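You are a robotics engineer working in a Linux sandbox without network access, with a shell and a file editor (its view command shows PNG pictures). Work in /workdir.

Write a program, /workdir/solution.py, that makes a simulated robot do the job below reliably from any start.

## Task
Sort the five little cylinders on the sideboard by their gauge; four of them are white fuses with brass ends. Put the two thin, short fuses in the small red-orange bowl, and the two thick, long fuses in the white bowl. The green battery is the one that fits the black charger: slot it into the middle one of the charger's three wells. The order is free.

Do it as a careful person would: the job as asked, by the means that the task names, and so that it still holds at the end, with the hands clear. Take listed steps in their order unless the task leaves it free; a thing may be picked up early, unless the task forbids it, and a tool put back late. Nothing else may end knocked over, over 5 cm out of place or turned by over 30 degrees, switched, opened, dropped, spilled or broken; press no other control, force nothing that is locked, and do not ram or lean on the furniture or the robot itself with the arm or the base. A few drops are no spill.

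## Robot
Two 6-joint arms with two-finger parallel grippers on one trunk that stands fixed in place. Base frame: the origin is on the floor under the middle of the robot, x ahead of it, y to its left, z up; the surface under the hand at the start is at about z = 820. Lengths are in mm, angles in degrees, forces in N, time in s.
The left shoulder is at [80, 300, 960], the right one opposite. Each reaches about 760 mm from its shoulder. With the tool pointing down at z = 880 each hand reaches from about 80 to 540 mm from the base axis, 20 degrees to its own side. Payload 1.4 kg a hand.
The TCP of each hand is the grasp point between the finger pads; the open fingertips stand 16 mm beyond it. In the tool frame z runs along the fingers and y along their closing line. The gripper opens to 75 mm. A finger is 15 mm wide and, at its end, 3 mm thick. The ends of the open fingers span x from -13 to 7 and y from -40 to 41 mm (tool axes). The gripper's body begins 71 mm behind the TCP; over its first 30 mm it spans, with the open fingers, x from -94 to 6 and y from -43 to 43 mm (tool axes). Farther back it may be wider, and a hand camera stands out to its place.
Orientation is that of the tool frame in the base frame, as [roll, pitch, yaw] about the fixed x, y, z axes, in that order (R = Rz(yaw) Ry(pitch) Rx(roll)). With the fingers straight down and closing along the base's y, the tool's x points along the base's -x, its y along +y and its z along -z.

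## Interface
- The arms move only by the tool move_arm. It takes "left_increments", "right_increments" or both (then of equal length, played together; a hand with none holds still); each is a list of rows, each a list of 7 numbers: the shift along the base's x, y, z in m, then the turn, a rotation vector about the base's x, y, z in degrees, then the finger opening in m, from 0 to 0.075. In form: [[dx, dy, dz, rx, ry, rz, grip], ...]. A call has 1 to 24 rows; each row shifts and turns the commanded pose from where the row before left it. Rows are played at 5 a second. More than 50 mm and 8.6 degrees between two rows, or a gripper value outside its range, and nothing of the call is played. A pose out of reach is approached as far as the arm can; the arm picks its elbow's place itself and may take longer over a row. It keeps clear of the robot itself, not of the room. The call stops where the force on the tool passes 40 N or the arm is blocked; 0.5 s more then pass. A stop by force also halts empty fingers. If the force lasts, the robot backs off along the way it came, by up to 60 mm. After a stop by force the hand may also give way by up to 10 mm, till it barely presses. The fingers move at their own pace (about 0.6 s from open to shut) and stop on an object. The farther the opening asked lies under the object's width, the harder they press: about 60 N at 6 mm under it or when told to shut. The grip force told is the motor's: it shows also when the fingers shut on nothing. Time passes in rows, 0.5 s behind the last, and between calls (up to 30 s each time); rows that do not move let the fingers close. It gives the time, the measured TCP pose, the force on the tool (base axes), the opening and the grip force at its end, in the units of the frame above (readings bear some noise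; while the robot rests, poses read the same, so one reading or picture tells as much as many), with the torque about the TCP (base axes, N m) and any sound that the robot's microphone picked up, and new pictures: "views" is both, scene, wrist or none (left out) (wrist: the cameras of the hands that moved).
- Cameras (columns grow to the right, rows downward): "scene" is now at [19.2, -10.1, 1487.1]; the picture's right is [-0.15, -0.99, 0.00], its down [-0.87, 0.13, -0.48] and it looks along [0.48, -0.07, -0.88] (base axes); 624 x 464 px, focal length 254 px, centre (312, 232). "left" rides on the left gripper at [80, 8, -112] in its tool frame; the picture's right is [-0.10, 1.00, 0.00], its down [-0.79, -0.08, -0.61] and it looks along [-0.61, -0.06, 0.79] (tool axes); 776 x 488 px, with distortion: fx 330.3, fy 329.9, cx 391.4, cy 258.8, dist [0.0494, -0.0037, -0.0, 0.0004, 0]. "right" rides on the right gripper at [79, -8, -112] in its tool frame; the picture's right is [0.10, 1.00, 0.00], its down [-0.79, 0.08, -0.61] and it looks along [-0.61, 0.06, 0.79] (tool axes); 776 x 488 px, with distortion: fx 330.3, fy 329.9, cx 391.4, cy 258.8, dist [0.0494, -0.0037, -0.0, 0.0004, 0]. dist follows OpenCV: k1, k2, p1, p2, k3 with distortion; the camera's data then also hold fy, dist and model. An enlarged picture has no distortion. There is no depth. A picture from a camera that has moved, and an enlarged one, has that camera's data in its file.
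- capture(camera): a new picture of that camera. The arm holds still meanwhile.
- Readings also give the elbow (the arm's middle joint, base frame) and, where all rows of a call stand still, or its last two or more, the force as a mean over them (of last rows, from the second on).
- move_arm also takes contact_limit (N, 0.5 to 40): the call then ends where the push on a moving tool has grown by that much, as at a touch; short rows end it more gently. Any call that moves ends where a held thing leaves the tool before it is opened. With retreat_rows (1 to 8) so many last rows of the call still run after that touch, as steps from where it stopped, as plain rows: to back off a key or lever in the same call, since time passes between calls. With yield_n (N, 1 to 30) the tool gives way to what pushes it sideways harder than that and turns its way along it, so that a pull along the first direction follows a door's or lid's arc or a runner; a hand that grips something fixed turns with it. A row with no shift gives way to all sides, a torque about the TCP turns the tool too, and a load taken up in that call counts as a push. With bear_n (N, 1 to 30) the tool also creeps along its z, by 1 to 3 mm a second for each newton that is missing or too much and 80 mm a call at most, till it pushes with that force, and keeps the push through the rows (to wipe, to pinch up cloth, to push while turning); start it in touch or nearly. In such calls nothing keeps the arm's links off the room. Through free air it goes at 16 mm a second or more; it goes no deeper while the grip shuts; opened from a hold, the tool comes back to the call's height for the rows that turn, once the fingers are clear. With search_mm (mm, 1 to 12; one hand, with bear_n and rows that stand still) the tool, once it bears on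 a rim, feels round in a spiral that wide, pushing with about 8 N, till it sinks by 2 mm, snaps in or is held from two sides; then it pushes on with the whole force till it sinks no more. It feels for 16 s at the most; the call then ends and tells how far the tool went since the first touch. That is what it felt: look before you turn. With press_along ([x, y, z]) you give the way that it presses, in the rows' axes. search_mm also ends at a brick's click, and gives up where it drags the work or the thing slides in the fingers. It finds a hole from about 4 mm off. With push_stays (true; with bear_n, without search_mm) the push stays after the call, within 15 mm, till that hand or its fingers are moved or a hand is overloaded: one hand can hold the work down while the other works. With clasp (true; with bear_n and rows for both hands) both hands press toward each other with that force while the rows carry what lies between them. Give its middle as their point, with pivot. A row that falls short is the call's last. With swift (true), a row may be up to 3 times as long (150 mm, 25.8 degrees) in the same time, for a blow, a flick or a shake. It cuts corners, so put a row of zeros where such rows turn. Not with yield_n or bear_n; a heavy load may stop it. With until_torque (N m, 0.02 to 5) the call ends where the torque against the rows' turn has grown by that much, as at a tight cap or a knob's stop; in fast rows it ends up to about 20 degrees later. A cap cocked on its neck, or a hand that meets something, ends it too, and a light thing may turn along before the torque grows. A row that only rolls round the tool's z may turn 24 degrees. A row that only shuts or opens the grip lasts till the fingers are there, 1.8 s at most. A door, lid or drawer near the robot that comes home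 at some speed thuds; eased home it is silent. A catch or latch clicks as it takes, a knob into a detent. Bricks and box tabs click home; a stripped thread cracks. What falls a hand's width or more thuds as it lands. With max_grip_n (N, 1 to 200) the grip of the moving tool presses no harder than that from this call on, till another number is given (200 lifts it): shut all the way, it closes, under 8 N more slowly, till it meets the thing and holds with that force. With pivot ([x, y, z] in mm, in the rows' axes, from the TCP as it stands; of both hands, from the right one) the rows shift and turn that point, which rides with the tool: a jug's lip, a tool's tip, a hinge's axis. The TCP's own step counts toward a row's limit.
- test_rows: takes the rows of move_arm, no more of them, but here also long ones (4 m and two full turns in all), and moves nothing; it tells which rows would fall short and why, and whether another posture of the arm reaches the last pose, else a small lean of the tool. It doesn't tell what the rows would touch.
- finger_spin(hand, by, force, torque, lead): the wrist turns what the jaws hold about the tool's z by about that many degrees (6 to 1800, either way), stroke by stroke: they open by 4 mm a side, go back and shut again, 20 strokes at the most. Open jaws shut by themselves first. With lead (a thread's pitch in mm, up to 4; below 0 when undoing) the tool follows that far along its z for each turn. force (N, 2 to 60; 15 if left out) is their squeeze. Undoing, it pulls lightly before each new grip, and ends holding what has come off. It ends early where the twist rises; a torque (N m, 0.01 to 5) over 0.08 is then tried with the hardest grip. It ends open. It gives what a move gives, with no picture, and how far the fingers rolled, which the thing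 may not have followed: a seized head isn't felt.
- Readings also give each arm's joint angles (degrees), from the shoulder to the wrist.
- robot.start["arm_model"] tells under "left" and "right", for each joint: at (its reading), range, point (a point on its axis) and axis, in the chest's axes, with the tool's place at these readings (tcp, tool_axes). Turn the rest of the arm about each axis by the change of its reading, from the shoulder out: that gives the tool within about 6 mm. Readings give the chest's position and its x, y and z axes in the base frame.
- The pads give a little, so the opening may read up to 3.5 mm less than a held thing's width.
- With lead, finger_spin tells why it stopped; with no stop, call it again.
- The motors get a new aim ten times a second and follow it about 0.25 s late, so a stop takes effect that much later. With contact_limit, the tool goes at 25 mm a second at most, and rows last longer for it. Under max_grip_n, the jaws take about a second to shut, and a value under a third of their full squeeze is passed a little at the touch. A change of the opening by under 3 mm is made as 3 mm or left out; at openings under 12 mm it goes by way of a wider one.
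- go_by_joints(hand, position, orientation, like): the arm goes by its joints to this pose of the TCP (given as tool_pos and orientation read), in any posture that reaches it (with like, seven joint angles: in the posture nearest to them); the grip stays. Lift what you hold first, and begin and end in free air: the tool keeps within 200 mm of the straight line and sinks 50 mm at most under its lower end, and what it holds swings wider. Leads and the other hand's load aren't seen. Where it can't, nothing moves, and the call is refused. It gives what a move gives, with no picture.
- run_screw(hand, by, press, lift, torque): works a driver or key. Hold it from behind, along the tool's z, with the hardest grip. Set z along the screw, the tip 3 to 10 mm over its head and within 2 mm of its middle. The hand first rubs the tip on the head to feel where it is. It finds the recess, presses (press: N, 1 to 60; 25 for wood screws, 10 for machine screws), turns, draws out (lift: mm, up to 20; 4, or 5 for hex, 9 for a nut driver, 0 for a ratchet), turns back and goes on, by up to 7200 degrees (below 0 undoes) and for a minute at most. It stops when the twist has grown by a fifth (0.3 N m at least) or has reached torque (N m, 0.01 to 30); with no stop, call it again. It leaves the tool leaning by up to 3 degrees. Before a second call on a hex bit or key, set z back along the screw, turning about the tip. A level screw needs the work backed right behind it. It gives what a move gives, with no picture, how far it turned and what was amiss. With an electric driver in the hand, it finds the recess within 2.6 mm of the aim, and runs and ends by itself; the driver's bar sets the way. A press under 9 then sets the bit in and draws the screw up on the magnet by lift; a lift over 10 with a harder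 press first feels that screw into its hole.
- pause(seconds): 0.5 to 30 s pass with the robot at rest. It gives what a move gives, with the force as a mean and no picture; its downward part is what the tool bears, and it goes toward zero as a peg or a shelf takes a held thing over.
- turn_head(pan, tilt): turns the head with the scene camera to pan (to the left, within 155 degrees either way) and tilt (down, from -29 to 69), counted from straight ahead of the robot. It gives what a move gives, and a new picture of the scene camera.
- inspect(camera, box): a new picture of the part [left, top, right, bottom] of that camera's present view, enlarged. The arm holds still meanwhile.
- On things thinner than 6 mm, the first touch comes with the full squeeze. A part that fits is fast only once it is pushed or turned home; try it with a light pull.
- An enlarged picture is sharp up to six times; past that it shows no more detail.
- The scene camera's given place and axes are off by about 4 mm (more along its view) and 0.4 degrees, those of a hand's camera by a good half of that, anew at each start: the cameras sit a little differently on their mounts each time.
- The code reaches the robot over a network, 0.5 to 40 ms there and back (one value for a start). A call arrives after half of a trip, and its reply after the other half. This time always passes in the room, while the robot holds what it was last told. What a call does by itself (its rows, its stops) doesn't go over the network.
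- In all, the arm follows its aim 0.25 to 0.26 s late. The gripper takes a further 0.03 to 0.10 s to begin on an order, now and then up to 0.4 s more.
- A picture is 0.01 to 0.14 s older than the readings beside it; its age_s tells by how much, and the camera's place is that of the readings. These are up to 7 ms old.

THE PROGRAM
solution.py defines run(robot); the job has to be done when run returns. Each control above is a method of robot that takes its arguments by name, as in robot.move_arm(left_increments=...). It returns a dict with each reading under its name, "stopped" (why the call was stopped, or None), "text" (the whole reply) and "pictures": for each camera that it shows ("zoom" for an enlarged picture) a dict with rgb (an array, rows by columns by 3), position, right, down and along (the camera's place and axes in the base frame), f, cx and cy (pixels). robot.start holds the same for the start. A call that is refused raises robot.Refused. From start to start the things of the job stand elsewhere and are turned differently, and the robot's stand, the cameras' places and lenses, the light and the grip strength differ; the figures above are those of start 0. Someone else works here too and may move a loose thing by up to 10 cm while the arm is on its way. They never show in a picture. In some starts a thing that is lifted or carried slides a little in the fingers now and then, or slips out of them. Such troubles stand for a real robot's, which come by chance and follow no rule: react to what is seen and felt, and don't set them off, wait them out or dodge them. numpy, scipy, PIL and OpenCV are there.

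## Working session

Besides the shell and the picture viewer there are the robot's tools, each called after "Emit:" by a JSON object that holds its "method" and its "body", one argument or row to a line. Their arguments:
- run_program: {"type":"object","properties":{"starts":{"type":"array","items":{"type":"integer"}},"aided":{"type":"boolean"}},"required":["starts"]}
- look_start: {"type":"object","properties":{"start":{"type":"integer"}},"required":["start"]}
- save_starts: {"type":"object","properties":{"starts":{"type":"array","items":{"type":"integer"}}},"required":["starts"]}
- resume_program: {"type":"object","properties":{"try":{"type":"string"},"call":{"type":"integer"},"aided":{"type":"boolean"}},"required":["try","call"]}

Start 0 reads:
t: 0.0
left_tool_pos: [306.0, 302.6, 885.3]
left_orientation: [179.6, 0.1, -180.0]
left_force: [0.0, -0.4, -0.3]
left_ft_torque: [0.01, -0.01, 0.01]
left_gripper_width: 75.0
left_finger_force: 0.0
left_joint angles: [-0.3, 7.9, 0.0, 118.2, 53.8, 90.4, -0.2]
left_elbow: [116.0, 300.1, 1220.9]
right_tool_pos: [398.9, -297.9, 884.5]
right_orientation: [179.8, 0.5, -179.5]
right_force: [0.6, -0.5, 0.3]
right_ft_torque: [0.0, 0.02, -0.01]
right_gripper_width: 75.0
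right_finger_force: 0.1
right_joint angles: [0.3, 26.7, 0.0, 93.3, 59.5, 89.8, -0.3]
right_elbow: [199.1, -299.0, 1195.9]
chest position: [-0.1, 0.0, 960.1]
chest axes: [[1.0, 0.0, 0.0], [0.0, 1.0, 0.0], [0.0, 0.0, 1.0]]
head pan, tilt: [-8.7, 61.2]
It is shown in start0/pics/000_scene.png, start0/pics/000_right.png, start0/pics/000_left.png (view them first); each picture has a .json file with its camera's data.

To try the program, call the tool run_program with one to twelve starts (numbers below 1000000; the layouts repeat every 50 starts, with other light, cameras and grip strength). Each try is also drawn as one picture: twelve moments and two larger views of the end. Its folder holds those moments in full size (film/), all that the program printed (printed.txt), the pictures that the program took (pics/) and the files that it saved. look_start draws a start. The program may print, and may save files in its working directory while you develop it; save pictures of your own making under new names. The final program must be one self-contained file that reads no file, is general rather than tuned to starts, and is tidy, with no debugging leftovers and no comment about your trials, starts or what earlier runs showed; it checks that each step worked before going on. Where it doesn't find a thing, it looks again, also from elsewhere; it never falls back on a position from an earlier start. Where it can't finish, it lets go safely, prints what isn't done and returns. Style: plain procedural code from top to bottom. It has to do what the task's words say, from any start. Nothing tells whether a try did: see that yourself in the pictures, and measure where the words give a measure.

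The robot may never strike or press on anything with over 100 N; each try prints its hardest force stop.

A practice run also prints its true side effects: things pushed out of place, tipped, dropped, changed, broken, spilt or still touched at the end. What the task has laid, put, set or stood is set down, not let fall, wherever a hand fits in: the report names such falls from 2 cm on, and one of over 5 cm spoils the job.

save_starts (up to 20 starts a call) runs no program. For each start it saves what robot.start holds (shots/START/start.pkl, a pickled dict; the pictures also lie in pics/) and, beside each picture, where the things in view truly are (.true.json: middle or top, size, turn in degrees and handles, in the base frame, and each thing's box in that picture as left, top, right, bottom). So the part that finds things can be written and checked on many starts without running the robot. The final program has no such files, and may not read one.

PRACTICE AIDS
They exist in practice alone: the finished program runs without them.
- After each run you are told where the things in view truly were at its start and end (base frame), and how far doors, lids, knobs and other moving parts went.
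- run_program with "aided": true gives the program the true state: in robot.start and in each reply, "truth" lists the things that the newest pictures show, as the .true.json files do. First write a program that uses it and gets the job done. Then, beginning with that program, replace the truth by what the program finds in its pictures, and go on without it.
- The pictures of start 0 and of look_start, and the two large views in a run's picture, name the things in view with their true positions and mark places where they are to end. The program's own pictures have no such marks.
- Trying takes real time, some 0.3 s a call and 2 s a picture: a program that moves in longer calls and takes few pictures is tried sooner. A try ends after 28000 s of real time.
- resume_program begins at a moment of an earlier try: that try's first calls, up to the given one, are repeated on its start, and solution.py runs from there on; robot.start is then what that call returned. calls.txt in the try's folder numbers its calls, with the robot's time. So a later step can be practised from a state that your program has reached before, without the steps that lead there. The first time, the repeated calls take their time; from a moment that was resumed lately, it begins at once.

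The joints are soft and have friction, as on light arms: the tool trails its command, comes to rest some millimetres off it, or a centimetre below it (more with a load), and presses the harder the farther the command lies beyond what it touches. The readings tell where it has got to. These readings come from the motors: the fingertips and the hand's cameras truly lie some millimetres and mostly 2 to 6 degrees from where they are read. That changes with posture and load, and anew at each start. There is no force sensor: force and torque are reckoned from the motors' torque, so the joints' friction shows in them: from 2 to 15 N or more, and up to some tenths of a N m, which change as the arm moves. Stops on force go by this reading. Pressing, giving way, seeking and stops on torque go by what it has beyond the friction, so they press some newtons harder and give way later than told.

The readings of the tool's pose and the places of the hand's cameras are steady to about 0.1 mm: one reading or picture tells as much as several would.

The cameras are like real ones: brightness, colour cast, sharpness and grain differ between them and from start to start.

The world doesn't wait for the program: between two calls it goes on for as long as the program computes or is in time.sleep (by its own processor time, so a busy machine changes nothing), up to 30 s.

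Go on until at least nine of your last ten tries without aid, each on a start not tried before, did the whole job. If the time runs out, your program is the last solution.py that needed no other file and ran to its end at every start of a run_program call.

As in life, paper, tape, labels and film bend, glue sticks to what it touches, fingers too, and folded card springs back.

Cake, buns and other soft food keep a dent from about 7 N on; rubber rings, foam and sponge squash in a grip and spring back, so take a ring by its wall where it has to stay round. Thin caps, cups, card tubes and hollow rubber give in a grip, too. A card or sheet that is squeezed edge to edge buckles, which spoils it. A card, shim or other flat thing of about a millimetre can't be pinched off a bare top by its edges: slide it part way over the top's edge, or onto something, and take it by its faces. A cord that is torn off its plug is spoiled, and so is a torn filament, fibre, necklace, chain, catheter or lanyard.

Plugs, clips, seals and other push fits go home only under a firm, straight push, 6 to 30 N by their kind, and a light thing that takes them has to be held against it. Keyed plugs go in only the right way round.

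```bash
cd /workdir; ls -laR . | head -50; cat start0/pics/*.json; nproc; free -g; python3 -c "import cv2, scipy, numpy; print(cv2.__version__, scipy.__version__, numpy.__version__)"; pip list 2>/dev/null
```

```text
.:
total 16
drwxr-xr-x  4 agent agent 4096 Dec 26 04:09 .
drwxr-xr-x 22 root  root  4096 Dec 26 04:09 ..
drwxr-xr-x  2 agent agent 4096 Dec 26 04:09 pics
drwxr-xr-x  3 agent agent 4096 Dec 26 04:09 start0

./pics:
total 8
drwxr-xr-x 2 agent agent 4096 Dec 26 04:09 .
drwxr-xr-x 4 agent agent 4096 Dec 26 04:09 ..

./start0:
total 12
drwxr-xr-x 3 agent agent 4096 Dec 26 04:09 .
drwxr-xr-x 4 agent agent 4096 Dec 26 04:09 ..
drwxr-xr-x 2 agent agent 4096 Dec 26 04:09 pics

./start0/pics:
total 1412
drwxr-xr-x 2 agent agent   4096 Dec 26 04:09 .
drwxr-xr-x 3 agent agent   4096 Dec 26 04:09 ..
-rw-r--r-- 1 agent agent    271 Jan  1  1970 000_left.json
-rw-r--r-- 1 agent agent 548325 Jan  1  1970 000_left.png
-rw-r--r-- 1 agent agent    272 Jan  1  1970 000_right.json
-rw-r--r-- 1 agent agent 436364 Jan  1  1970 000_right.png
-rw-r--r-- 1 agent agent    195 Jan  1  1970 000_scene.json
-rw-r--r-- 1 agent agent 434536 Jan  1  1970 000_scene.png
{"position": [226.8, 310.7, 996.9], "right": [0.0971, 0.9953, 0.0075], "down": [0.7868, -0.0813, 0.6118], "along": [0.6095, -0.0535, -0.791], "f": 330.3, "cx": 391.4, "cy": 258.8, "fy": 329.9, "dist": [0.0494, -0.0037, -0.0, 0.0004, 0], "model": "radial", "age_s": 0.038}{"position": [317.6, -306.2, 995.7], "right": [-0.1063, 0.9943, 0.0044], "down": [0.7823, 0.0809, 0.6176], "along": [0.6137, 0.0692, -0.7864], "f": 330.3, "cx": 391.4, "cy": 258.8, "fy": 329.9, "dist": [0.0494, -0.0037, -0.0, 0.0004, 0], "model": "radial", "age_s": 0.024}{"position": [19.2, -10.1, 1487.1], "right": [-0.1519, -0.9884, 0.0], "down": [-0.8659, 0.133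, -0.4822], "along": [0.4766, -0.0732, -0.8761], "f": 254.0, "cx": 312.0, "cy": 232.0, "age_s": 0.037}2
               total        used        free      shared  buff/cache   available
Mem:               3           0           3           0           0           3
Swap:              0           0           0
4.12.0 1.16.1 2.3.5
```

View /workdir/start0/pics/000_scene.png

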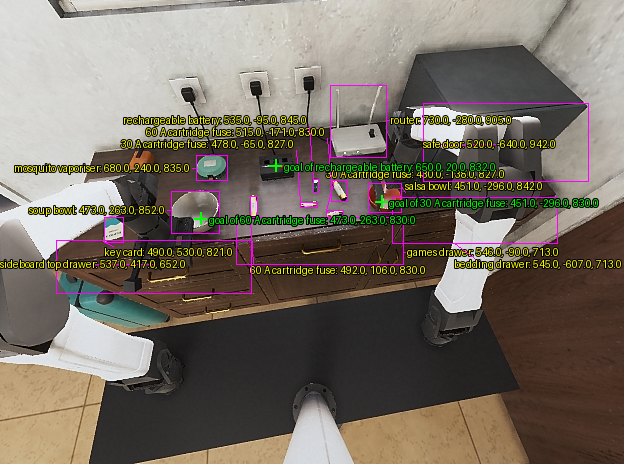

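View /workdir/start0/pics/000_right.png

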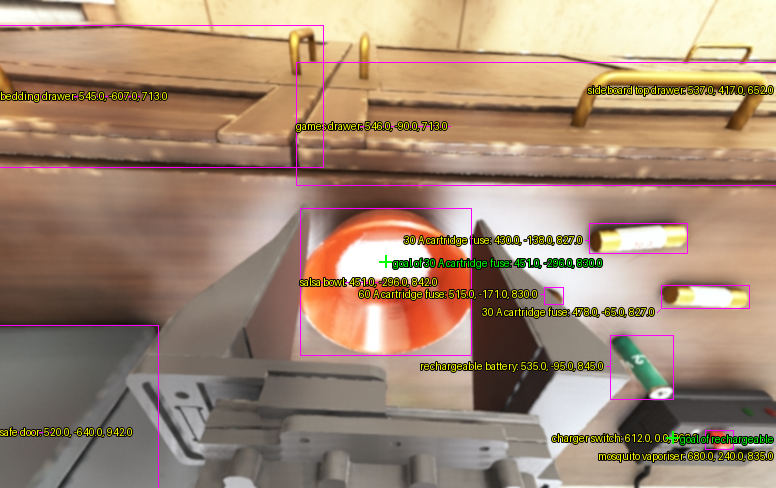

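View /workdir/start0/pics/000_left.png

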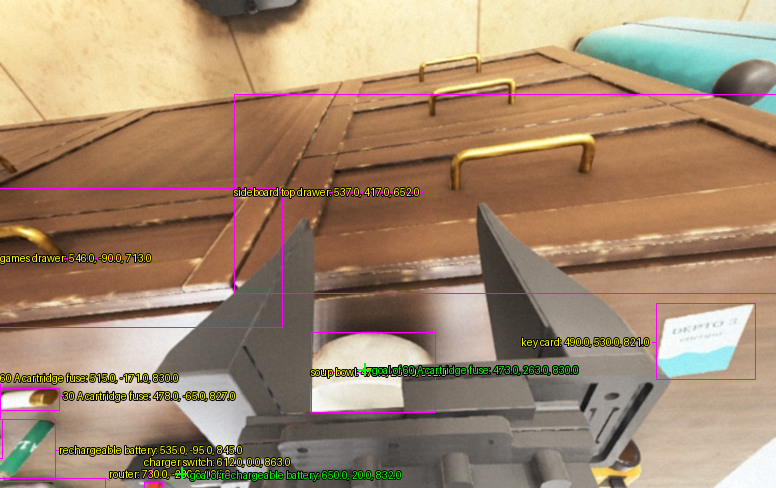

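Emit:
{"method": "save_starts", "body": {
  "starts": [0,1,2,3,4,5,6,7,8,9,10,11,12,13,14,15,16,17,18,19]
}}

```text
shots/0: start.pkl, pics/000_scene.true.json, pics/000_right.true.json, pics/000_left.true.json
shots/1: start.pkl, pics/000_scene.true.json, pics/000_right.true.json, pics/000_left.true.json
shots/2: start.pkl, pics/000_scene.true.json, pics/000_right.true.json, pics/000_left.true.json
shots/3: start.pkl, pics/000_scene.true.json, pics/000_right.true.json, pics/000_left.true.json
shots/4: start.pkl, pics/000_scene.true.json, pics/000_right.true.json, pics/000_left.true.json
shots/5: start.pkl, pics/000_scene.true.json, pics/000_right.true.json, pics/000_left.true.json
shots/6: start.pkl, pics/000_scene.true.json, pics/000_right.true.json, pics/000_left.true.json
shots/7: start.pkl, pics/000_scene.true.json, pics/000_right.true.json, pics/000_left.true.json
shots/8: start.pkl, pics/000_scene.true.json, pics/000_right.true.json, pics/000_left.true.json
shots/9: start.pkl, pics/000_scene.true.json, pics/000_right.true.json, pics/000_left.true.json
shots/10: start.pkl, pics/000_scene.true.json, pics/000_right.true.json, pics/000_left.true.json
shots/11: start.pkl, pics/000_scene.true.json, pics/000_right.true.json, pics/000_left.true.json
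shots/12: start.pkl, pics/000_scene.true.json, pics/000_right.true.json, pics/000_left.true.json
shots/13: start.pkl, pics/000_scene.true.json, pics/000_right.true.json, pics/000_left.true.json
shots/14: start.pkl, pics/000_scene.true.json, pics/000_right.true.json, pics/000_left.true.json
shots/15: start.pkl, pics/000_scene.true.json, pics/000_right.true.json, pics/000_left.true.json
shots/16: start.pkl, pics/000_scene.true.json, pics/000_right.true.json, pics/000_left.true.json
shots/17: start.pkl, pics/000_scene.true.json, pics/000_right.true.json, pics/000_left.true.json
shots/18: start.pkl, pics/000_scene.true.json, pics/000_right.true.json, pics/000_left.true.json
shots/19: start.pkl, pics/000_scene.true.json, pics/000_right.true.json, pics/000_left.true.json
```

Emit:
{"method": "look_start", "body": {
  "start": 1
}}

```text
t: 0.0
left_tool_pos: [397.1, 300.2, 885.4]
left_orientation: [179.5, 0.0, 179.5]
left_force: [-0.7, -0.2, 0.0]
left_ft_torque: [0.03, -0.01, 0.04]
left_gripper_width: 75.0
left_finger_force: 0.1
left_joint angles: [0.3, 26.7, 0.0, 93.2, 60.1, 90.5, -0.3]
left_elbow: [198.9, 299.0, 1196.1]
right_tool_pos: [398.1, -301.3, 884.4]
right_orientation: [179.7, 0.2, 179.9]
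right_force: [0.9, -0.9, 0.5]
right_ft_torque: [0.0, -0.01, 0.04]
right_gripper_width: 75.0
right_finger_force: 0.1
right_joint angles: [-0.3, 26.8, 0.0, 93.3, 59.7, 89.7, -0.2]
right_elbow: [198.9, -301.0, 1195.7]
chest position: [0.1, 0.1, 959.9]
chest axes: [[1.0, 0.0, 0.0], [0.0, 1.0, 0.0], [0.0, 0.0, 1.0]]
head pan, tilt: [-2.4, 48.5]
pictures: runs/002_start1/pics/000_scene.png, runs/002_start1/pics/000_right.png, runs/002_start1/pics/000_left.png
```

```bash
cd /workdir; cat shots/0/pics/000_scene.true.json; echo; python3 -c "
import pickle
s=pickle.load(open('shots/0/start.pkl','rb'))
for k,v in s.items():
    if k=='pictures':
        for kk,vv in v.items(): print(kk,{a:(b if a!='rgb' else b.shape) for a,b in vv.items()})
    else: print(k,repr(v))
"
```

```text
{"time_s": 0.0, "things": [{"name": "30 A cartridge fuse", "centre": [430.0, -138.0, 827.0], "size": [14.0, 50.0, 14.0], "yaw": 7.0, "tilt": 0, "foot_top_z": [820.0, 834.0], "box": [326, 210, 343, 218]}, {"name": "salsa bowl", "centre": [451.0, -296.0, 842.0], "size": [100.0, 100.0, 43.0], "yaw": -140.0, "tilt": 0, "foot_top_z": [820.0, 863.0], "box": [368, 183, 401, 212]}, {"name": "30 A cartridge fuse", "centre": [478.0, -65.0, 827.0], "size": [14.0, 50.0, 14.0], "yaw": -3.0, "tilt": 0, "foot_top_z": [820.0, 834.0], "box": [300, 202, 317, 207]}, {"name": "60 A cartridge fuse", "centre": [515.0, -171.0, 830.0], "size": [21.0, 76.0, 21.0], "yaw": -75.0, "tilt": 0, "foot_top_z": [820.0, 841.0], "box": [331, 180, 347, 201]}, {"name": "soup bowl", "centre": [473.0, 263.0, 852.0], "size": [132.0, 132.0, 65.0], "yaw": 18.0, "tilt": 0, "foot_top_z": [820.0, 885.0], "box": [171, 191, 219, 233]}, {"name": "60 A cartridge fuse", "centre": [492.0, 106.0, 830.0], "size": [21.0, 76.0, 21.0], "yaw": -92.0, "tilt":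 0, "foot_top_z": [820.0, 841.0], "box": [250, 196, 257, 219]}, {"name": "rechargeable battery", "centre": [535.0, -95.0, 845.0], "size": [14.0, 14.0, 50.0], "yaw": -120.0, "tilt": 0, "foot_top_z": [820.0, 870.0], "box": [313, 179, 318, 192]}, {"name": "charger well 2", "top": [650.0, 20.0, 832.0], "size": [18.0, 18.0], "yaw": -90.0}, {"name": "key card", "centre": [490.0, 530.0, 821.0], "size": [54.0, 85.0, 1.0], "yaw": 102.0, "tilt": 0, "foot_top_z": [820.0, 821.0], "box": [104, 217, 123, 242]}, {"name": "games drawer", "centre": [546.0, -90.0, 713.0], "handles": [[352.0, -90.0, 740.0]], "moves": "slides", "axis": [-1.0, 0.0, 0.0], "now": 0.0, "shut_open": [0.0, 312.0], "box": [236, 217, 403, 264]}, {"name": "router", "centre": [730.0, -280.0, 905.0], "size": [180.0, 140.0, 171.0], "yaw": -90.0, "tilt": 0, "foot_top_z": [820.0, 991.0], "box": [330, 85, 386, 157]}, {"name": "sideboard top drawer", "centre": [537.0, 417.0, 652.0], "handles": [[352.0, 416.0, 695.0]], "moves": "slides", "axis": [-1.0, 0.0, 0.0], "now": 0.0, "shut_open": [0.0, 312.0], "box": [56, 240, 251, 293]}, {"name": "charger switch", "centre": [612.0, 0.0, 863.0], "handles": [[612.0, 0.0, 863.0]], "moves": "slides", "axis": [1.0, 0.0, 0.0], "now": 0.0, "shut_open": [0.0, 14.0]}, {"name": "safe door", "centre": [520.0, -640.0, 942.0], "moves": "turns", "axis": [0.0, 0.0, -1.0], "pivot": [512.0, -464.0, 820.0], "now": 0.0, "shut_open": [0.0, 100.0], "box": [423, 103, 588, 181]}, {"name": "mosquito vaporiser", "centre": [680.0, 240.0, 835.0], "size": [100.0, 100.0, 30.0], "yaw": -90.0, "tilt": 1, "foot_top_z": [820.0, 851.0], "box": [196, 155, 227, 180]}, {"name": "bedding drawer", "centre": [545.0, -607.0, 713.0], "handles": [[352.0, -606.0, 740.0]], "moves": "slides", "axis": [-1.0, 0.0, 0.0], "now": 0.0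, "shut_open": [0.0, 312.0], "box": [392, 197, 557, 243]}]}
stopped None
text 't: 0.0\nleft_tool_pos: [306.0, 302.6, 885.3]\nleft_orientation: [179.6, 0.1, -180.0]\nleft_force: [0.0, -0.4, -0.3]\nleft_ft_torque: [0.01, -0.01, 0.01]\nleft_gripper_width: 75.0\nleft_finger_force: 0.0\nleft_joint angles: [-0.3, 7.9, 0.0, 118.2, 53.8, 90.4, -0.2]\nleft_elbow: [116.0, 300.1, 1220.9]\nright_tool_pos: [398.9, -297.9, 884.5]\nright_orientation: [179.8, 0.5, -179.5]\nright_force: [0.6, -0.5, 0.3]\nright_ft_torque: [0.0, 0.02, -0.01]\nright_gripper_width: 75.0\nright_finger_force: 0.1\nright_joint angles: [0.3, 26.7, 0.0, 93.3, 59.5, 89.8, -0.3]\nright_elbow: [199.1, -299.0, 1195.9]\nchest position: [-0.1, 0.0, 960.1]\nchest axes: [[1.0, 0.0, 0.0], [0.0, 1.0, 0.0], [0.0, 0.0, 1.0]]\nhead pan, tilt: [-8.7, 61.2]'
t 0.0
left_tool_pos [306.0, 302.6, 885.3]
left_orientation [179.6, 0.1, -180.0]
left_force [0.0, -0.4, -0.3]
left_ft_torque [0.01, -0.01, 0.01]
left_gripper_width 75.0
left_finger_force 0.0
left_joint angles [-0.3, 7.9, 0.0, 118.2, 53.8, 90.4, -0.2]
left_elbow [116.0, 300.1, 1220.9]
right_tool_pos [398.9, -297.9, 884.5]
right_orientation [179.8, 0.5, -179.5]
right_force [0.6, -0.5, 0.3]
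right_ft_torque [0.0, 0.02, -0.01]
right_gripper_width 75.0
right_finger_force 0.1
right_joint angles [0.3, 26.7, 0.0, 93.3, 59.5, 89.8, -0.3]
right_elbow [199.1, -299.0, 1195.9]
chest position [-0.1, 0.0, 960.1]
chest axes [[1.0, 0.0, 0.0], [0.0, 1.0, 0.0], [0.0, 0.0, 1.0]]
head pan, tilt [-8.7, 61.2]
scene {'position': array([  19.2,  -10.1, 1487.1]), 'right': array([-0.1519, -0.9884,  0.    ]), 'down': array([-0.8659,  0.133 , -0.4822]), 'along': array([ 0.4766, -0.0732, -0.8761]), 'f': 254.0, 'cx': 312.0, 'cy': 232.0, 'age_s': 0.037, 'rgb': (464, 624, 3)}
right {'position': array([ 317.6, -306.2,  995.7]), 'right': array([-0.1063,  0.9943,  0.0044]), 'down': array([0.7823, 0.0809, 0.6176]), 'along': array([ 0.6137,  0.0692, -0.7864]), 'f': 330.3, 'cx': 391.4, 'cy': 258.8, 'fy': 329.9, 'dist': array([ 0.0494, -0.0037, -0.    ,  0.0004,  0.    ]), 'model': 'radial', 'age_s': 0.024, 'rgb': (488, 776, 3)}
left {'position': array([226.8, 310.7, 996.9]), 'right': array([0.0971, 0.9953, 0.0075]), 'down': array([ 0.7868, -0.0813,  0.6118]), 'along': array([ 0.6095, -0.0535, -0.791 ]), 'f': 330.3, 'cx': 391.4, 'cy': 258.8, 'fy': 329.9, 'dist': array([ 0.0494, -0.0037, -0.    ,  0.0004,  0.    ]), 'model': 'radial', 'age_s': 0.038, 'rgb': (488, 776, 3)}
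arm_model {'left': {'at': [-0.3, 7.9, 0.0, 118.18, 53.8, 90.36, -0.25], 'range': [[-148.0, 173.0], [-88.0, 118.0], [0.0, 0.0], [2.0, 175.0], [-88.0, 88.0], [2.0, 178.0], [-118.0, 118.0]], 'point': [[60.0, 300.0, -40.9], [80.0, 300.1, 0.0], [80.0, 300.1, 0.0], [116.3, 300.3, 261.5], [349.6, 301.5, 165.7], [389.3, 301.7, 91.8], [349.8, 301.7, 56.4]], 'axis': [[0.0, 0.0, -1.0], [-0.0052, 1.0, 0.0], [0.0, 0.0, 0.0], [-0.0052, 1.0, 0.0], [-0.0052, 1.0, 0.0], [1.0, 0.0052, 0.0021], [-0.002, -0.0063, 1.0]], 'slides': [False, False, False, False, False, False, False], 'tcp': [306.1, 302.5, -74.7], 'tool_axes': [[-1.0, -0.0008, -0.002], [-0.0008, 1.0, 0.0063], [0.002, 0.0063, -1.0]]}, 'right': {'at': [0.28, 26.73, 0.0, 93.3, 59.5, 89.77, -0.26], 'range': [[-148.0, 173.0], [-88.0, 118.0], [0.0, 0.0], [2.0, 175.0], [-88.0, 88.0], [2.0, 178.0], [-118.0, 118.0]], 'point': [[60.0, -300.0, -40.9], [80.0, -299.9, 0.0], [80.0, -299.9, 0.0], [198.7, -299.3, 235.8], [440.9, -298.1, 165.1], [481.0, -298.0, 91.4], [441.8, -298.0, 55.8]], 'axis': [[0.0, 0.0, 1.0], [-0.0048, 1.0, 0.0], [0.0, 0.0, 0.0], [-0.0048, 1.0, 0.0], [-0.0048, 1.0, 0.0], [-1.0, -0.0048, -0.0082], [0.0081, 0.004, -1.0]], 'slides': [False, False, False, False, False, False, False], 'tcp': [398.8, -297.9, -75.5], 'tool_axes': [[-0.9999, -0.0094, -0.0082], [-0.0094, 0.9999, 0.0039], [0.0081, 0.004, -1.0]]}}
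```

Emit:
{"method": "save_starts", "body": {
  "starts": [20,21,22,23,24,25,26,27,28,29]
}}

```text
shots/20: start.pkl, pics/000_scene.true.json, pics/000_right.true.json, pics/000_left.true.json
shots/21: start.pkl, pics/000_scene.true.json, pics/000_right.true.json, pics/000_left.true.json
shots/22: start.pkl, pics/000_scene.true.json, pics/000_right.true.json, pics/000_left.true.json
shots/23: start.pkl, pics/000_scene.true.json, pics/000_right.true.json, pics/000_left.true.json
shots/24: start.pkl, pics/000_scene.true.json, pics/000_right.true.json, pics/000_left.true.json
shots/25: start.pkl, pics/000_scene.true.json, pics/000_right.true.json, pics/000_left.true.json
shots/26: start.pkl, pics/000_scene.true.json, pics/000_right.true.json, pics/000_left.true.json
shots/27: start.pkl, pics/000_scene.true.json, pics/000_right.true.json, pics/000_left.true.json
shots/28: start.pkl, pics/000_scene.true.json, pics/000_right.true.json, pics/000_left.true.json
shots/29: start.pkl, pics/000_scene.true.json, pics/000_right.true.json, pics/000_left.true.json
```

View /workdir/runs/002_start1/pics/000_scene.png

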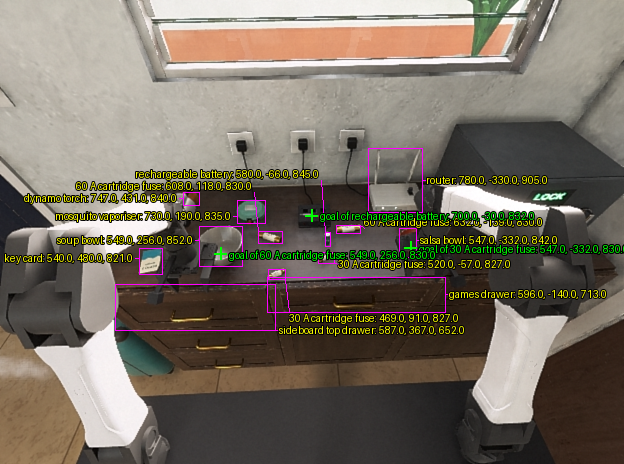

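```bash
cd /workdir; cat > tab.py <<'E'
import json,pickle,numpy as np
for s in range(30):
    T={}
    for c in ['scene','left','right']:
        for t in json.load(open(f'shots/{s}/pics/000_{c}.true.json'))['things']:
            T[(t['name'],tuple(t.get('centre',t.get('top'))))]=t
    st=pickle.load(open(f'shots/{s}/start.pkl','rb'))
    print('==',s,st['head pan, tilt'],st['left_tool_pos'],st['right_tool_pos'],st['pictures']['scene']['f'],st['pictures']['left']['f'],st['pictures']['scene']['position'])
    out=[]
    for (n,c),t in sorted(T.items()):
        if any(k in n for k in ['fuse','bowl','battery','well','switch']):
            out.append(f"{n[:9]}{[int(x) for x in c]} {t.get('yaw')} t{t.get('tilt','')} {t.get('size','')}" if s<2 else f"{n[:9]}{[int(x) for x in c]} {t.get('yaw')}")
    print('  ',' | '.join(out))
    print('  ',sorted(set(n for n,c in T if not any(k in n for k in ['fuse','bowl','battery','well','switch'])))) if s<6 else 0
E
python3 tab.py
python3 - <<'E'
import pickle,numpy as np
from PIL import Image
ims=[]
for s in range(12):
    st=pickle.load(open(f'/workdir/shots/{s}/start.pkl','rb'))
    ims.append(st['pictures']['scene']['rgb'])
M=np.vstack([np.hstack(ims[i*3:i*3+3]) for i in range(4)])
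Image.fromarray(M).save('/workdir/m.png')
E
```

```text
== 0 [-8.7, 61.2] [306.0, 302.6, 885.3] [398.9, -297.9, 884.5] 254.0 330.3 [  19.2  -10.1 1487.1]
   30 A cart[430, -138, 827] 7.0 t0 [14.0, 50.0, 14.0] | 30 A cart[478, -65, 827] -3.0 t0 [14.0, 50.0, 14.0] | 60 A cart[492, 106, 830] -92.0 t0 [21.0, 76.0, 21.0] | 60 A cart[515, -171, 830] -75.0 t0 [21.0, 76.0, 21.0] | charger s[612, 0, 863] None t  | charger w[650, 20, 832] -90.0 t [18.0, 18.0] | rechargea[535, -95, 845] -120.0 t0 [14.0, 14.0, 50.0] | salsa bow[451, -296, 842] -140.0 t0 [100.0, 100.0, 43.0] | soup bowl[473, 263, 852] 18.0 t0 [132.0, 132.0, 65.0]
   ['bedding drawer', 'games drawer', 'key card', 'mosquito vaporiser', 'router', 'safe door', 'sideboard top drawer']
== 1 [-2.4, 48.5] [397.1, 300.2, 885.4] [398.1, -301.3, 884.4] 273.9 330.3 [  33.1   -3.4 1503.2]
   30 A cart[469, 91, 827] -157.0 t0 [14.0, 50.0, 14.0] | 30 A cart[520, -57, 827] 31.0 t0 [14.0, 50.0, 14.0] | 60 A cart[608, 118, 830] 157.0 t0 [21.0, 76.0, 21.0] | 60 A cart[632, -139, 830] -175.0 t0 [21.0, 76.0, 21.0] | charger s[662, -50, 863] None t  | charger w[700, -30, 832] -90.0 t [18.0, 18.0] | rechargea[580, -66, 845] 171.0 t0 [14.0, 14.0, 50.0] | salsa bow[547, -332, 842] -30.0 t0 [100.0, 100.0, 43.0] | soup bowl[549, 256, 852] 24.0 t0 [132.0, 132.0, 65.0] | vaporiser[674, 190, 832] None t 
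   ['dynamo torch', 'games drawer', 'key card', 'mosquito vaporiser', 'router', 'sideboard top drawer']
== 2 [-1.5, 51.7] [399.7, 297.3, 885.6] [398.2, -300.1, 884.4] 286.5 330.3 [  30.1   -2.  1498.8]
   30 A cart[436, -309, 827] -143.0 | 30 A cart[451, 96, 827] 75.0 | 60 A cart[452, -156, 830] -138.0 | 60 A cart[546, 42, 830] 26.0 | battery c[640, -30, 838] -90.0 | charger s[612, -50, 863] None | charger w[650, -30, 832] -90.0 | rechargea[413, -27, 845] 158.0 | salsa bow[545, -312, 842] -159.0 | soup bowl[524, 307, 852] 96.0
   ['games drawer', 'key card', 'mosquito vaporiser', 'mosquito vaporiser cord', 'router', 'sideboard top drawer']
== 3 [-0.1, 46.6] [399.5, 300.7, 885.6] [394.7, -300.8, 884.4] 307.8 330.3 [ 3.4900e+01 -1.0000e-01  1.5059e+03]
   30 A cart[600, -74, 827] -134.0 | 30 A cart[631, -281, 827] 90.0 | 60 A cart[546, -198, 830] 4.0 | 60 A cart[606, 90, 830] -107.0 | battery c[690, -80, 838] -90.0 | charger s[662, -100, 863] None | charger w[700, -80, 832] -90.0 | rechargea[583, -200, 845] -60.0 | salsa bow[604, -436, 842] -159.0 | soup bowl[561, 277, 852] -160.0 | vaporiser[674, 140, 832] None
   ['dynamo torch', 'games drawer', 'key card', 'mosquito vaporiser', 'sideboard top drawer']
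== 4 [18.8, 53.5] [399.8, 299.7, 885.1] [398.3, -299.3, 884.7] 232.7 330.3 [  24.4   24.  1496.6]
   30 A cart[372, -3, 827] 176.0 | 30 A cart[518, 145, 827] 156.0 | 60 A cart[481, 13, 830] 64.0 | 60 A cart[528, -107, 830] 99.0 | charger w[600, 20, 832] -90.0 | rechargea[409, -192, 845] -145.0 | salsa bow[528, -206, 842] 167.0 | soup bowl[415, 291, 852] 149.0 | torch swi[606, 488, 866] None | vaporiser[574, 240, 832] None
   ['dynamo torch', 'games drawer', 'key card', 'mosquito vaporiser', 'router', 'sideboard top drawer']
== 5 [8.2, 37.5] [396.9, 298.6, 884.2] [393.0, -297.6, 884.5] 233.3 330.3 [  40.7   12.5 1519.3]
   30 A cart[514, -2, 827] 158.0 | 30 A cart[547, 58, 827] -49.0 | 60 A cart[496, 133, 830] 93.0 | 60 A cart[678, -109, 830] 34.0 | charger w[700, 20, 832] -90.0 | rechargea[482, -111, 845] -115.0 | salsa bow[537, -220, 842] 108.0 | soup bowl[515, 336, 852] -168.0 | torch swi[706, 488, 866] None | vaporiser[674, 240, 832] None
   ['games drawer', 'key card', 'mosquito vaporiser', 'router', 'safe key 2', 'sideboard top drawer']
== 6 [5.4, 60.9] [306.3, 300.2, 885.7] [398.0, -299.4, 885.2] 234.8 330.3 [  19.9    6.2 1487.4]
   30 A cart[387, 31, 827] -52.0 | 30 A cart[515, -33, 827] -178.0 | 60 A cart[458, 120, 830] 144.0 | 60 A cart[568, -102, 830] -109.0 | charger s[562, 0, 863] None | charger w[600, 20, 832] -90.0 | rechargea[402, -71, 845] -167.0 | salsa bow[460, -245, 842] -112.0 | soup bowl[437, 386, 852] 52.0 | vaporiser[574, 240, 832] None
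== 7 [-5.9, 57.9] [398.6, 299.0, 885.9] [397.7, -302.6, 884.3] 287.0 330.3 [  23.2   -7.2 1490.9]
   30 A cart[421, 44, 827] -23.0 | 30 A cart[580, -259, 827] -12.0 | 60 A cart[517, -59, 830] 104.0 | 60 A cart[557, -187, 830] -70.0 | battery c[640, -80, 838] -90.0 | charger s[612, -100, 863] None | charger w[650, -80, 832] -90.0 | rechargea[431, -151, 845] 30.0 | salsa bow[481, -378, 842] -137.0 | soup bowl[478, 201, 852] 48.0 | vaporiser[624, 140, 832] None
== 8 [7.9, 44.6] [397.5, 300.4, 884.7] [396.8, -299.6, 884.3] 256.6 330.3 [  35.7   11.3 1508.7]
   30 A cart[452, 33, 827] 45.0 | 30 A cart[480, -117, 827] 145.0 | 60 A cart[536, 45, 830] -176.0 | 60 A cart[627, -142, 830] 145.0 | battery c[640, -30, 838] -90.0 | charger s[612, -50, 863] None | charger w[650, -30, 832] -90.0 | rechargea[493, -22, 845] 77.0 | salsa bow[502, -269, 842] -112.0 | soup bowl[489, 249, 852] 129.0
== 9 [9.7, 57.8] [306.6, 299.8, 884.3] [286.9, -576.7, 884.5] 237.6 330.3 [  22.8   11.8 1491.1]
   30 A cart[411, -43, 827] -164.0 | 30 A cart[466, -288, 827] -139.0 | 60 A cart[441, 57, 830] -32.0 | 60 A cart[551, -235, 830] -93.0 | charger w[650, -30, 832] -90.0 | rechargea[491, -100, 845] 144.0 | salsa bow[553, -323, 842] -177.0 | soup bowl[473, 226, 852] 43.0
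== 10 [4.4, 54.6] [398.0, 299.8, 885.3] [393.2, -300.6, 884.2] 292.0 330.3 [  27.     5.6 1495.1]
   30 A cart[510, -32, 827] -82.0 | 30 A cart[651, 135, 827] -90.0 | 60 A cart[570, 82, 830] -100.0 | 60 A cart[580, -6, 830] 31.0 | charger w[700, 20, 832] -90.0 | rechargea[501, 4, 845] -146.0 | salsa bow[519, -246, 842] -8.0 | soup bowl[558, 328, 852] 30.0 | torch swi[706, 488, 866] None | vaporiser[674, 240, 832] None
== 11 [7.1, 58.4] [396.2, 303.6, 887.1] [397.4, -297.9, 884.5] 296.8 330.3 [  22.6    8.6 1490.4]
   30 A cart[452, 46, 827] -101.0 | 30 A cart[457, -53, 827] 39.0 | 60 A cart[512, 26, 830] -6.0 | 60 A cart[535, -60, 830] -67.0 | charger s[612, 0, 863] None | charger w[650, 20, 832] -90.0 | rechargea[437, 2, 845] 66.0 | router sw[727, -330, 869] None | salsa bow[476, -221, 842] 174.0 | soup bowl[482, 232, 852] -3.0
== 12 [19.2, 55.9] [397.7, 297.3, 884.7] [397.4, -297.2, 884.0] 274.0 330.3 [  21.8   23.7 1493.5]
   30 A cart[495, -192, 827] 4.0 | 30 A cart[520, 34, 827] 14.0 | 60 A cart[513, 144, 830] 159.0 | 60 A cart[521, -69, 830] 126.0 | charger w[650, 20, 832] -90.0 | rechargea[424, -18, 845] 175.0 | salsa bow[581, -196, 842] -86.0 | soup bowl[525, 327, 852] 76.0 | torch swi[656, 488, 866] None | vaporiser[624, 240, 832] None
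== 13 [2.3, 56.4] [396.8, 302.8, 885.5] [397.5, -299.6, 884.4] 315.0 330.3 [  25.3    2.8 1492.8]
   30 A cart[485, -229, 827] 17.0 | 30 A cart[507, -75, 827] 135.0 | 60 A cart[477, 53, 830] 25.0 | 60 A cart[622, -154, 830] -133.0 | battery c[640, -30, 838] -90.0 | charger s[612, -50, 863] None | charger w[650, -30, 832] -90.0 | rechargea[557, -52, 845] -159.0 | salsa bow[541, -326, 842] 9.0 | soup bowl[528, 271, 852] -117.0
== 14 [-2.4, 60.2] [397.4, 303.2, 884.9] [396.5, -299.4, 884.2] 251.4 330.3 [  20.9   -2.9 1488.2]
   30 A cart[515, -207, 827] 69.0 | 30 A cart[573, -90, 827] -90.0 | 60 A cart[480, 133, 830] 3.0 | 60 A cart[624, -149, 830] 87.0 | charger s[662, -50, 863] None | charger w[700, -30, 832] -90.0 | rechargea[460, -167, 845] 151.0 | salsa bow[581, -338, 842] 29.0 | soup bowl[539, 303, 852] 13.0 | vaporiser[674, 190, 832] None
== 15 [-17.1, 51.1] [398.4, 300.0, 884.6] [396.0, -302.6, 884.2] 233.4 330.3 [  27.3  -22.6 1499.6]
   30 A cart[552, -161, 827] -8.0 | 30 A cart[598, -262, 827] 177.0 | 60 A cart[522, -70, 830] -152.0 | 60 A cart[668, -187, 830] -90.0 | battery c[690, -80, 838] -90.0 | charger s[662, -100, 863] None | charger w[700, -80, 832] -90.0 | rechargea[467, -272, 845] -179.0 | salsa bow[578, -386, 842] 33.0 | soup bowl[563, 159, 852] 153.0 | vaporiser[674, 140, 832] None
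== 16 [0.0, 55.3] [397.9, 297.9, 886.8] [399.0, -301.0, 884.8] 248.9 330.3 [  26.5    0.  1494.3]
   30 A cart[525, -26, 827] 35.0 | 30 A cart[593, -242, 827] 62.0 | 60 A cart[519, 106, 830] 86.0 | 60 A cart[620, -132, 830] 54.0 | battery c[640, -30, 838] -90.0 | charger s[612, -50, 863] None | charger w[650, -30, 832] -90.0 | rechargea[471, -163, 845] -92.0 | salsa bow[474, -258, 842] -89.0 | soup bowl[500, 226, 852] -117.0
== 17 [0.9, 48.5] [398.7, 298.7, 886.4] [394.4, -300.0, 884.3] 322.6 330.3 [3.3200e+01 1.3000e+00 1.5033e+03]
   30 A cart[423, -103, 827] 39.0 | 30 A cart[475, -250, 827] 78.0 | 60 A cart[435, 177, 830] -108.0 | 60 A cart[576, -163, 830] -111.0 | battery c[590, -30, 838] -90.0 | charger s[562, -50, 863] None | charger w[600, -30, 832] -90.0 | rechargea[500, -26, 845] -155.0 | salsa bow[509, -355, 842] -90.0 | soup bowl[400, 290, 852] 87.0
== 18 [-6.7, 46.6] [398.1, 297.1, 885.6] [398.0, -300.6, 884.8] 246.7 330.3 [  34.3   -9.5 1505.8]
   30 A cart[502, 45, 827] 85.0 | 30 A cart[535, -238, 827] -99.0 | 60 A cart[430, 149, 830] 179.0 | 60 A cart[556, -116, 830] 158.0 | battery c[640, -30, 838] -90.0 | charger s[612, -50, 863] None | charger w[650, -30, 832] -90.0 | rechargea[440, -247, 845] -114.0 | salsa bow[550, -363, 842] -54.0 | soup bowl[490, 305, 852] 85.0
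== 19 [9.4, 51.4] [397.0, 301.4, 885.1] [396.7, -300.4, 884.4] 281.9 330.3 [  29.4   12.5 1499.3]
   30 A cart[538, -87, 827] -80.0 | 30 A cart[584, 53, 827] 155.0 | 60 A cart[471, 130, 830] -140.0 | 60 A cart[598, -24, 830] -71.0 | charger w[700, 20, 832] -90.0 | rechargea[492, 1, 845] 46.0 | salsa bow[567, -229, 842] -128.0 | soup bowl[544, 390, 852] -137.0 | torch swi[706, 488, 866] None | vaporiser[674, 240, 832] None
== 20 [5.9, 55.8] [305.3, 301.3, 886.9] [394.1, -297.3, 884.9] 278.7 330.3 [  25.6    7.4 1493.7]
   30 A cart[411, 72, 827] -144.0 | 30 A cart[491, -116, 827] -134.0 | 60 A cart[472, 131, 830] 109.0 | 60 A cart[530, -199, 830] 96.0 | charger s[562, 0, 863] None | charger w[600, 20, 832] -90.0 | rechargea[501, -66, 845] -21.0 | router sw[677, -330, 869] None | salsa bow[418, -247, 842] -179.0 | soup bowl[473, 333, 852] 27.0 | torch swi[606, 488, 866] None
== 21 [11.3, 48.2] [304.9, 299.6, 885.4] [397.2, -299.7, 884.4] 232.9 330.3 [  31.9   15.5 1503.6]
   30 A cart[439, -3, 827] 49.0 | 30 A cart[482, 115, 827] -128.0 | 60 A cart[456, -59, 830] -101.0 | 60 A cart[575, 137, 830] 126.0 | charger s[562, 0, 863] None | charger w[600, 20, 832] -90.0 | rechargea[373, -145, 845] 23.0 | salsa bow[466, -240, 842] 129.0 | soup bowl[475, 290, 852] 158.0
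== 22 [1.0, 52.1] [398.2, 298.8, 885.0] [398.0, -299.9, 884.4] 254.6 330.3 [2.9800e+01 1.4000e+00 1.4985e+03]
   30 A cart[421, -100, 827] 34.0 | 30 A cart[494, 200, 827] 156.0 | 60 A cart[428, 214, 830] -12.0 | 60 A cart[544, -61, 830] -98.0 | charger w[650, 20, 832] -90.0 | rechargea[529, -145, 845] -124.0 | salsa bow[561, -278, 842] 83.0 | soup bowl[503, 379, 852] -93.0 | torch swi[656, 488, 866] None | vaporiser[624, 240, 832] None
== 23 [-6.6, 46.2] [393.9, 300.8, 889.3] [397.8, -298.7, 884.3] 263.8 330.3 [  34.6   -9.3 1506.4]
   30 A cart[435, 149, 827] -14.0 | 30 A cart[612, -94, 827] -24.0 | 60 A cart[542, -34, 830] 45.0 | 60 A cart[563, 82, 830] 158.0 | battery c[640, 20, 838] -90.0 | charger s[612, 0, 863] None | charger w[650, 20, 832] -90.0 | rechargea[414, -157, 845] -158.0 | salsa bow[563, -274, 842] 87.0 | soup bowl[488, 273, 852] 14.0
== 24 [-0.3, 60.3] [396.0, 299.4, 887.9] [397.3, -302.8, 885.1] 284.4 330.3 [ 2.1000e+01 -4.0000e-01  1.4881e+03]
   30 A cart[388, -182, 827] 99.0 | 30 A cart[442, -5, 827] 164.0 | 60 A cart[515, -154, 830] -26.0 | 60 A cart[515, -40, 830] -10.0 | battery c[590, -30, 838] -90.0 | charger s[562, -50, 863] None | charger w[600, -30, 832] -90.0 | rechargea[373, -35, 845] -128.0 | salsa bow[409, -286, 842] 71.0 | soup bowl[457, 169, 852] -82.0
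== 25 [8.1, 48.7] [308.9, 302.0, 885.5] [398.2, -300.5, 884.5] 265.4 330.3 [  32.2   11.1 1503. ]
   30 A cart[378, -170, 827] -73.0 | 30 A cart[498, -42, 827] 42.0 | 60 A cart[426, 147, 830] -73.0 | 60 A cart[538, -115, 830] 113.0 | charger s[562, 0, 863] None | charger w[600, 20, 832] -90.0 | rechargea[387, 40, 845] -140.0 | router sw[677, -330, 869] None | salsa bow[480, -232, 842] -20.0 | soup bowl[459, 368, 852] 112.0 | torch swi[606, 488, 866] None
== 26 [13.4, 55.2] [302.9, 300.5, 888.6] [397.6, -299.4, 884.5] 317.6 330.3 [  24.7   16.9 1494.4]
   30 A cart[384, 180, 827] -175.0 | 30 A cart[460, -131, 827] -63.0 | 60 A cart[455, -23, 830] 95.0 | 60 A cart[481, 194, 830] 91.0 | charger s[562, 0, 863] None | charger w[600, 20, 832] -90.0 | rechargea[519, -41, 845] -69.0 | router sw[677, -330, 869] None | salsa bow[478, -245, 842] 142.0 | soup bowl[451, 356, 852] 40.0 | vaporiser[574, 240, 832] None
== 27 [4.0, 50.5] [397.4, 301.9, 885.3] [396.7, -297.5, 884.4] 244.9 330.3 [  31.1    5.4 1500.4]
   30 A cart[467, 33, 827] -131.0 | 30 A cart[516, -212, 827] 168.0 | 60 A cart[591, 66, 830] 168.0 | 60 A cart[636, -87, 830] -7.0 | charger w[700, 20, 832] -90.0 | rechargea[549, -47, 845] 68.0 | salsa bow[637, -224, 842] -4.0 | soup bowl[575, 313, 852] 28.0 | torch swi[706, 488, 866] None
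== 28 [8.4, 57.3] [397.0, 299.8, 885.2] [397.2, -299.5, 884.3] 267.1 330.3 [  23.6   10.3 1491.8]
   30 A cart[447, -50, 827] 110.0 | 30 A cart[448, -182, 827] -38.0 | 60 A cart[465, 104, 830] -93.0 | 60 A cart[548, -40, 830] -103.0 | battery c[640, -30, 838] -90.0 | charger s[612, -50, 863] None | charger w[650, -30, 832] -90.0 | rechargea[528, -95, 845] 83.0 | router sw[727, -380, 869] None | salsa bow[584, -250, 842] 92.0 | soup bowl[480, 221, 852] -24.0
== 29 [3.7, 47.6] [307.6, 299.9, 885.1] [396.7, -297.5, 884.4] 317.7 330.3 [  33.9    5.1 1504.5]
   30 A cart[371, -247, 827] -2.0 | 30 A cart[376, 73, 827] -4.0 | 60 A cart[465, -4, 830] 140.0 | 60 A cart[550, -84, 830] -132.0 | charger s[562, 0, 863] None | charger w[600, 20, 832] -90.0 | rechargea[476, -83, 845] -1.0 | router sw[677, -330, 869] None | salsa bow[516, -235, 842] 99.0 | soup bowl[447, 352, 852] 153.0 | torch swi[606, 488, 866] None
```

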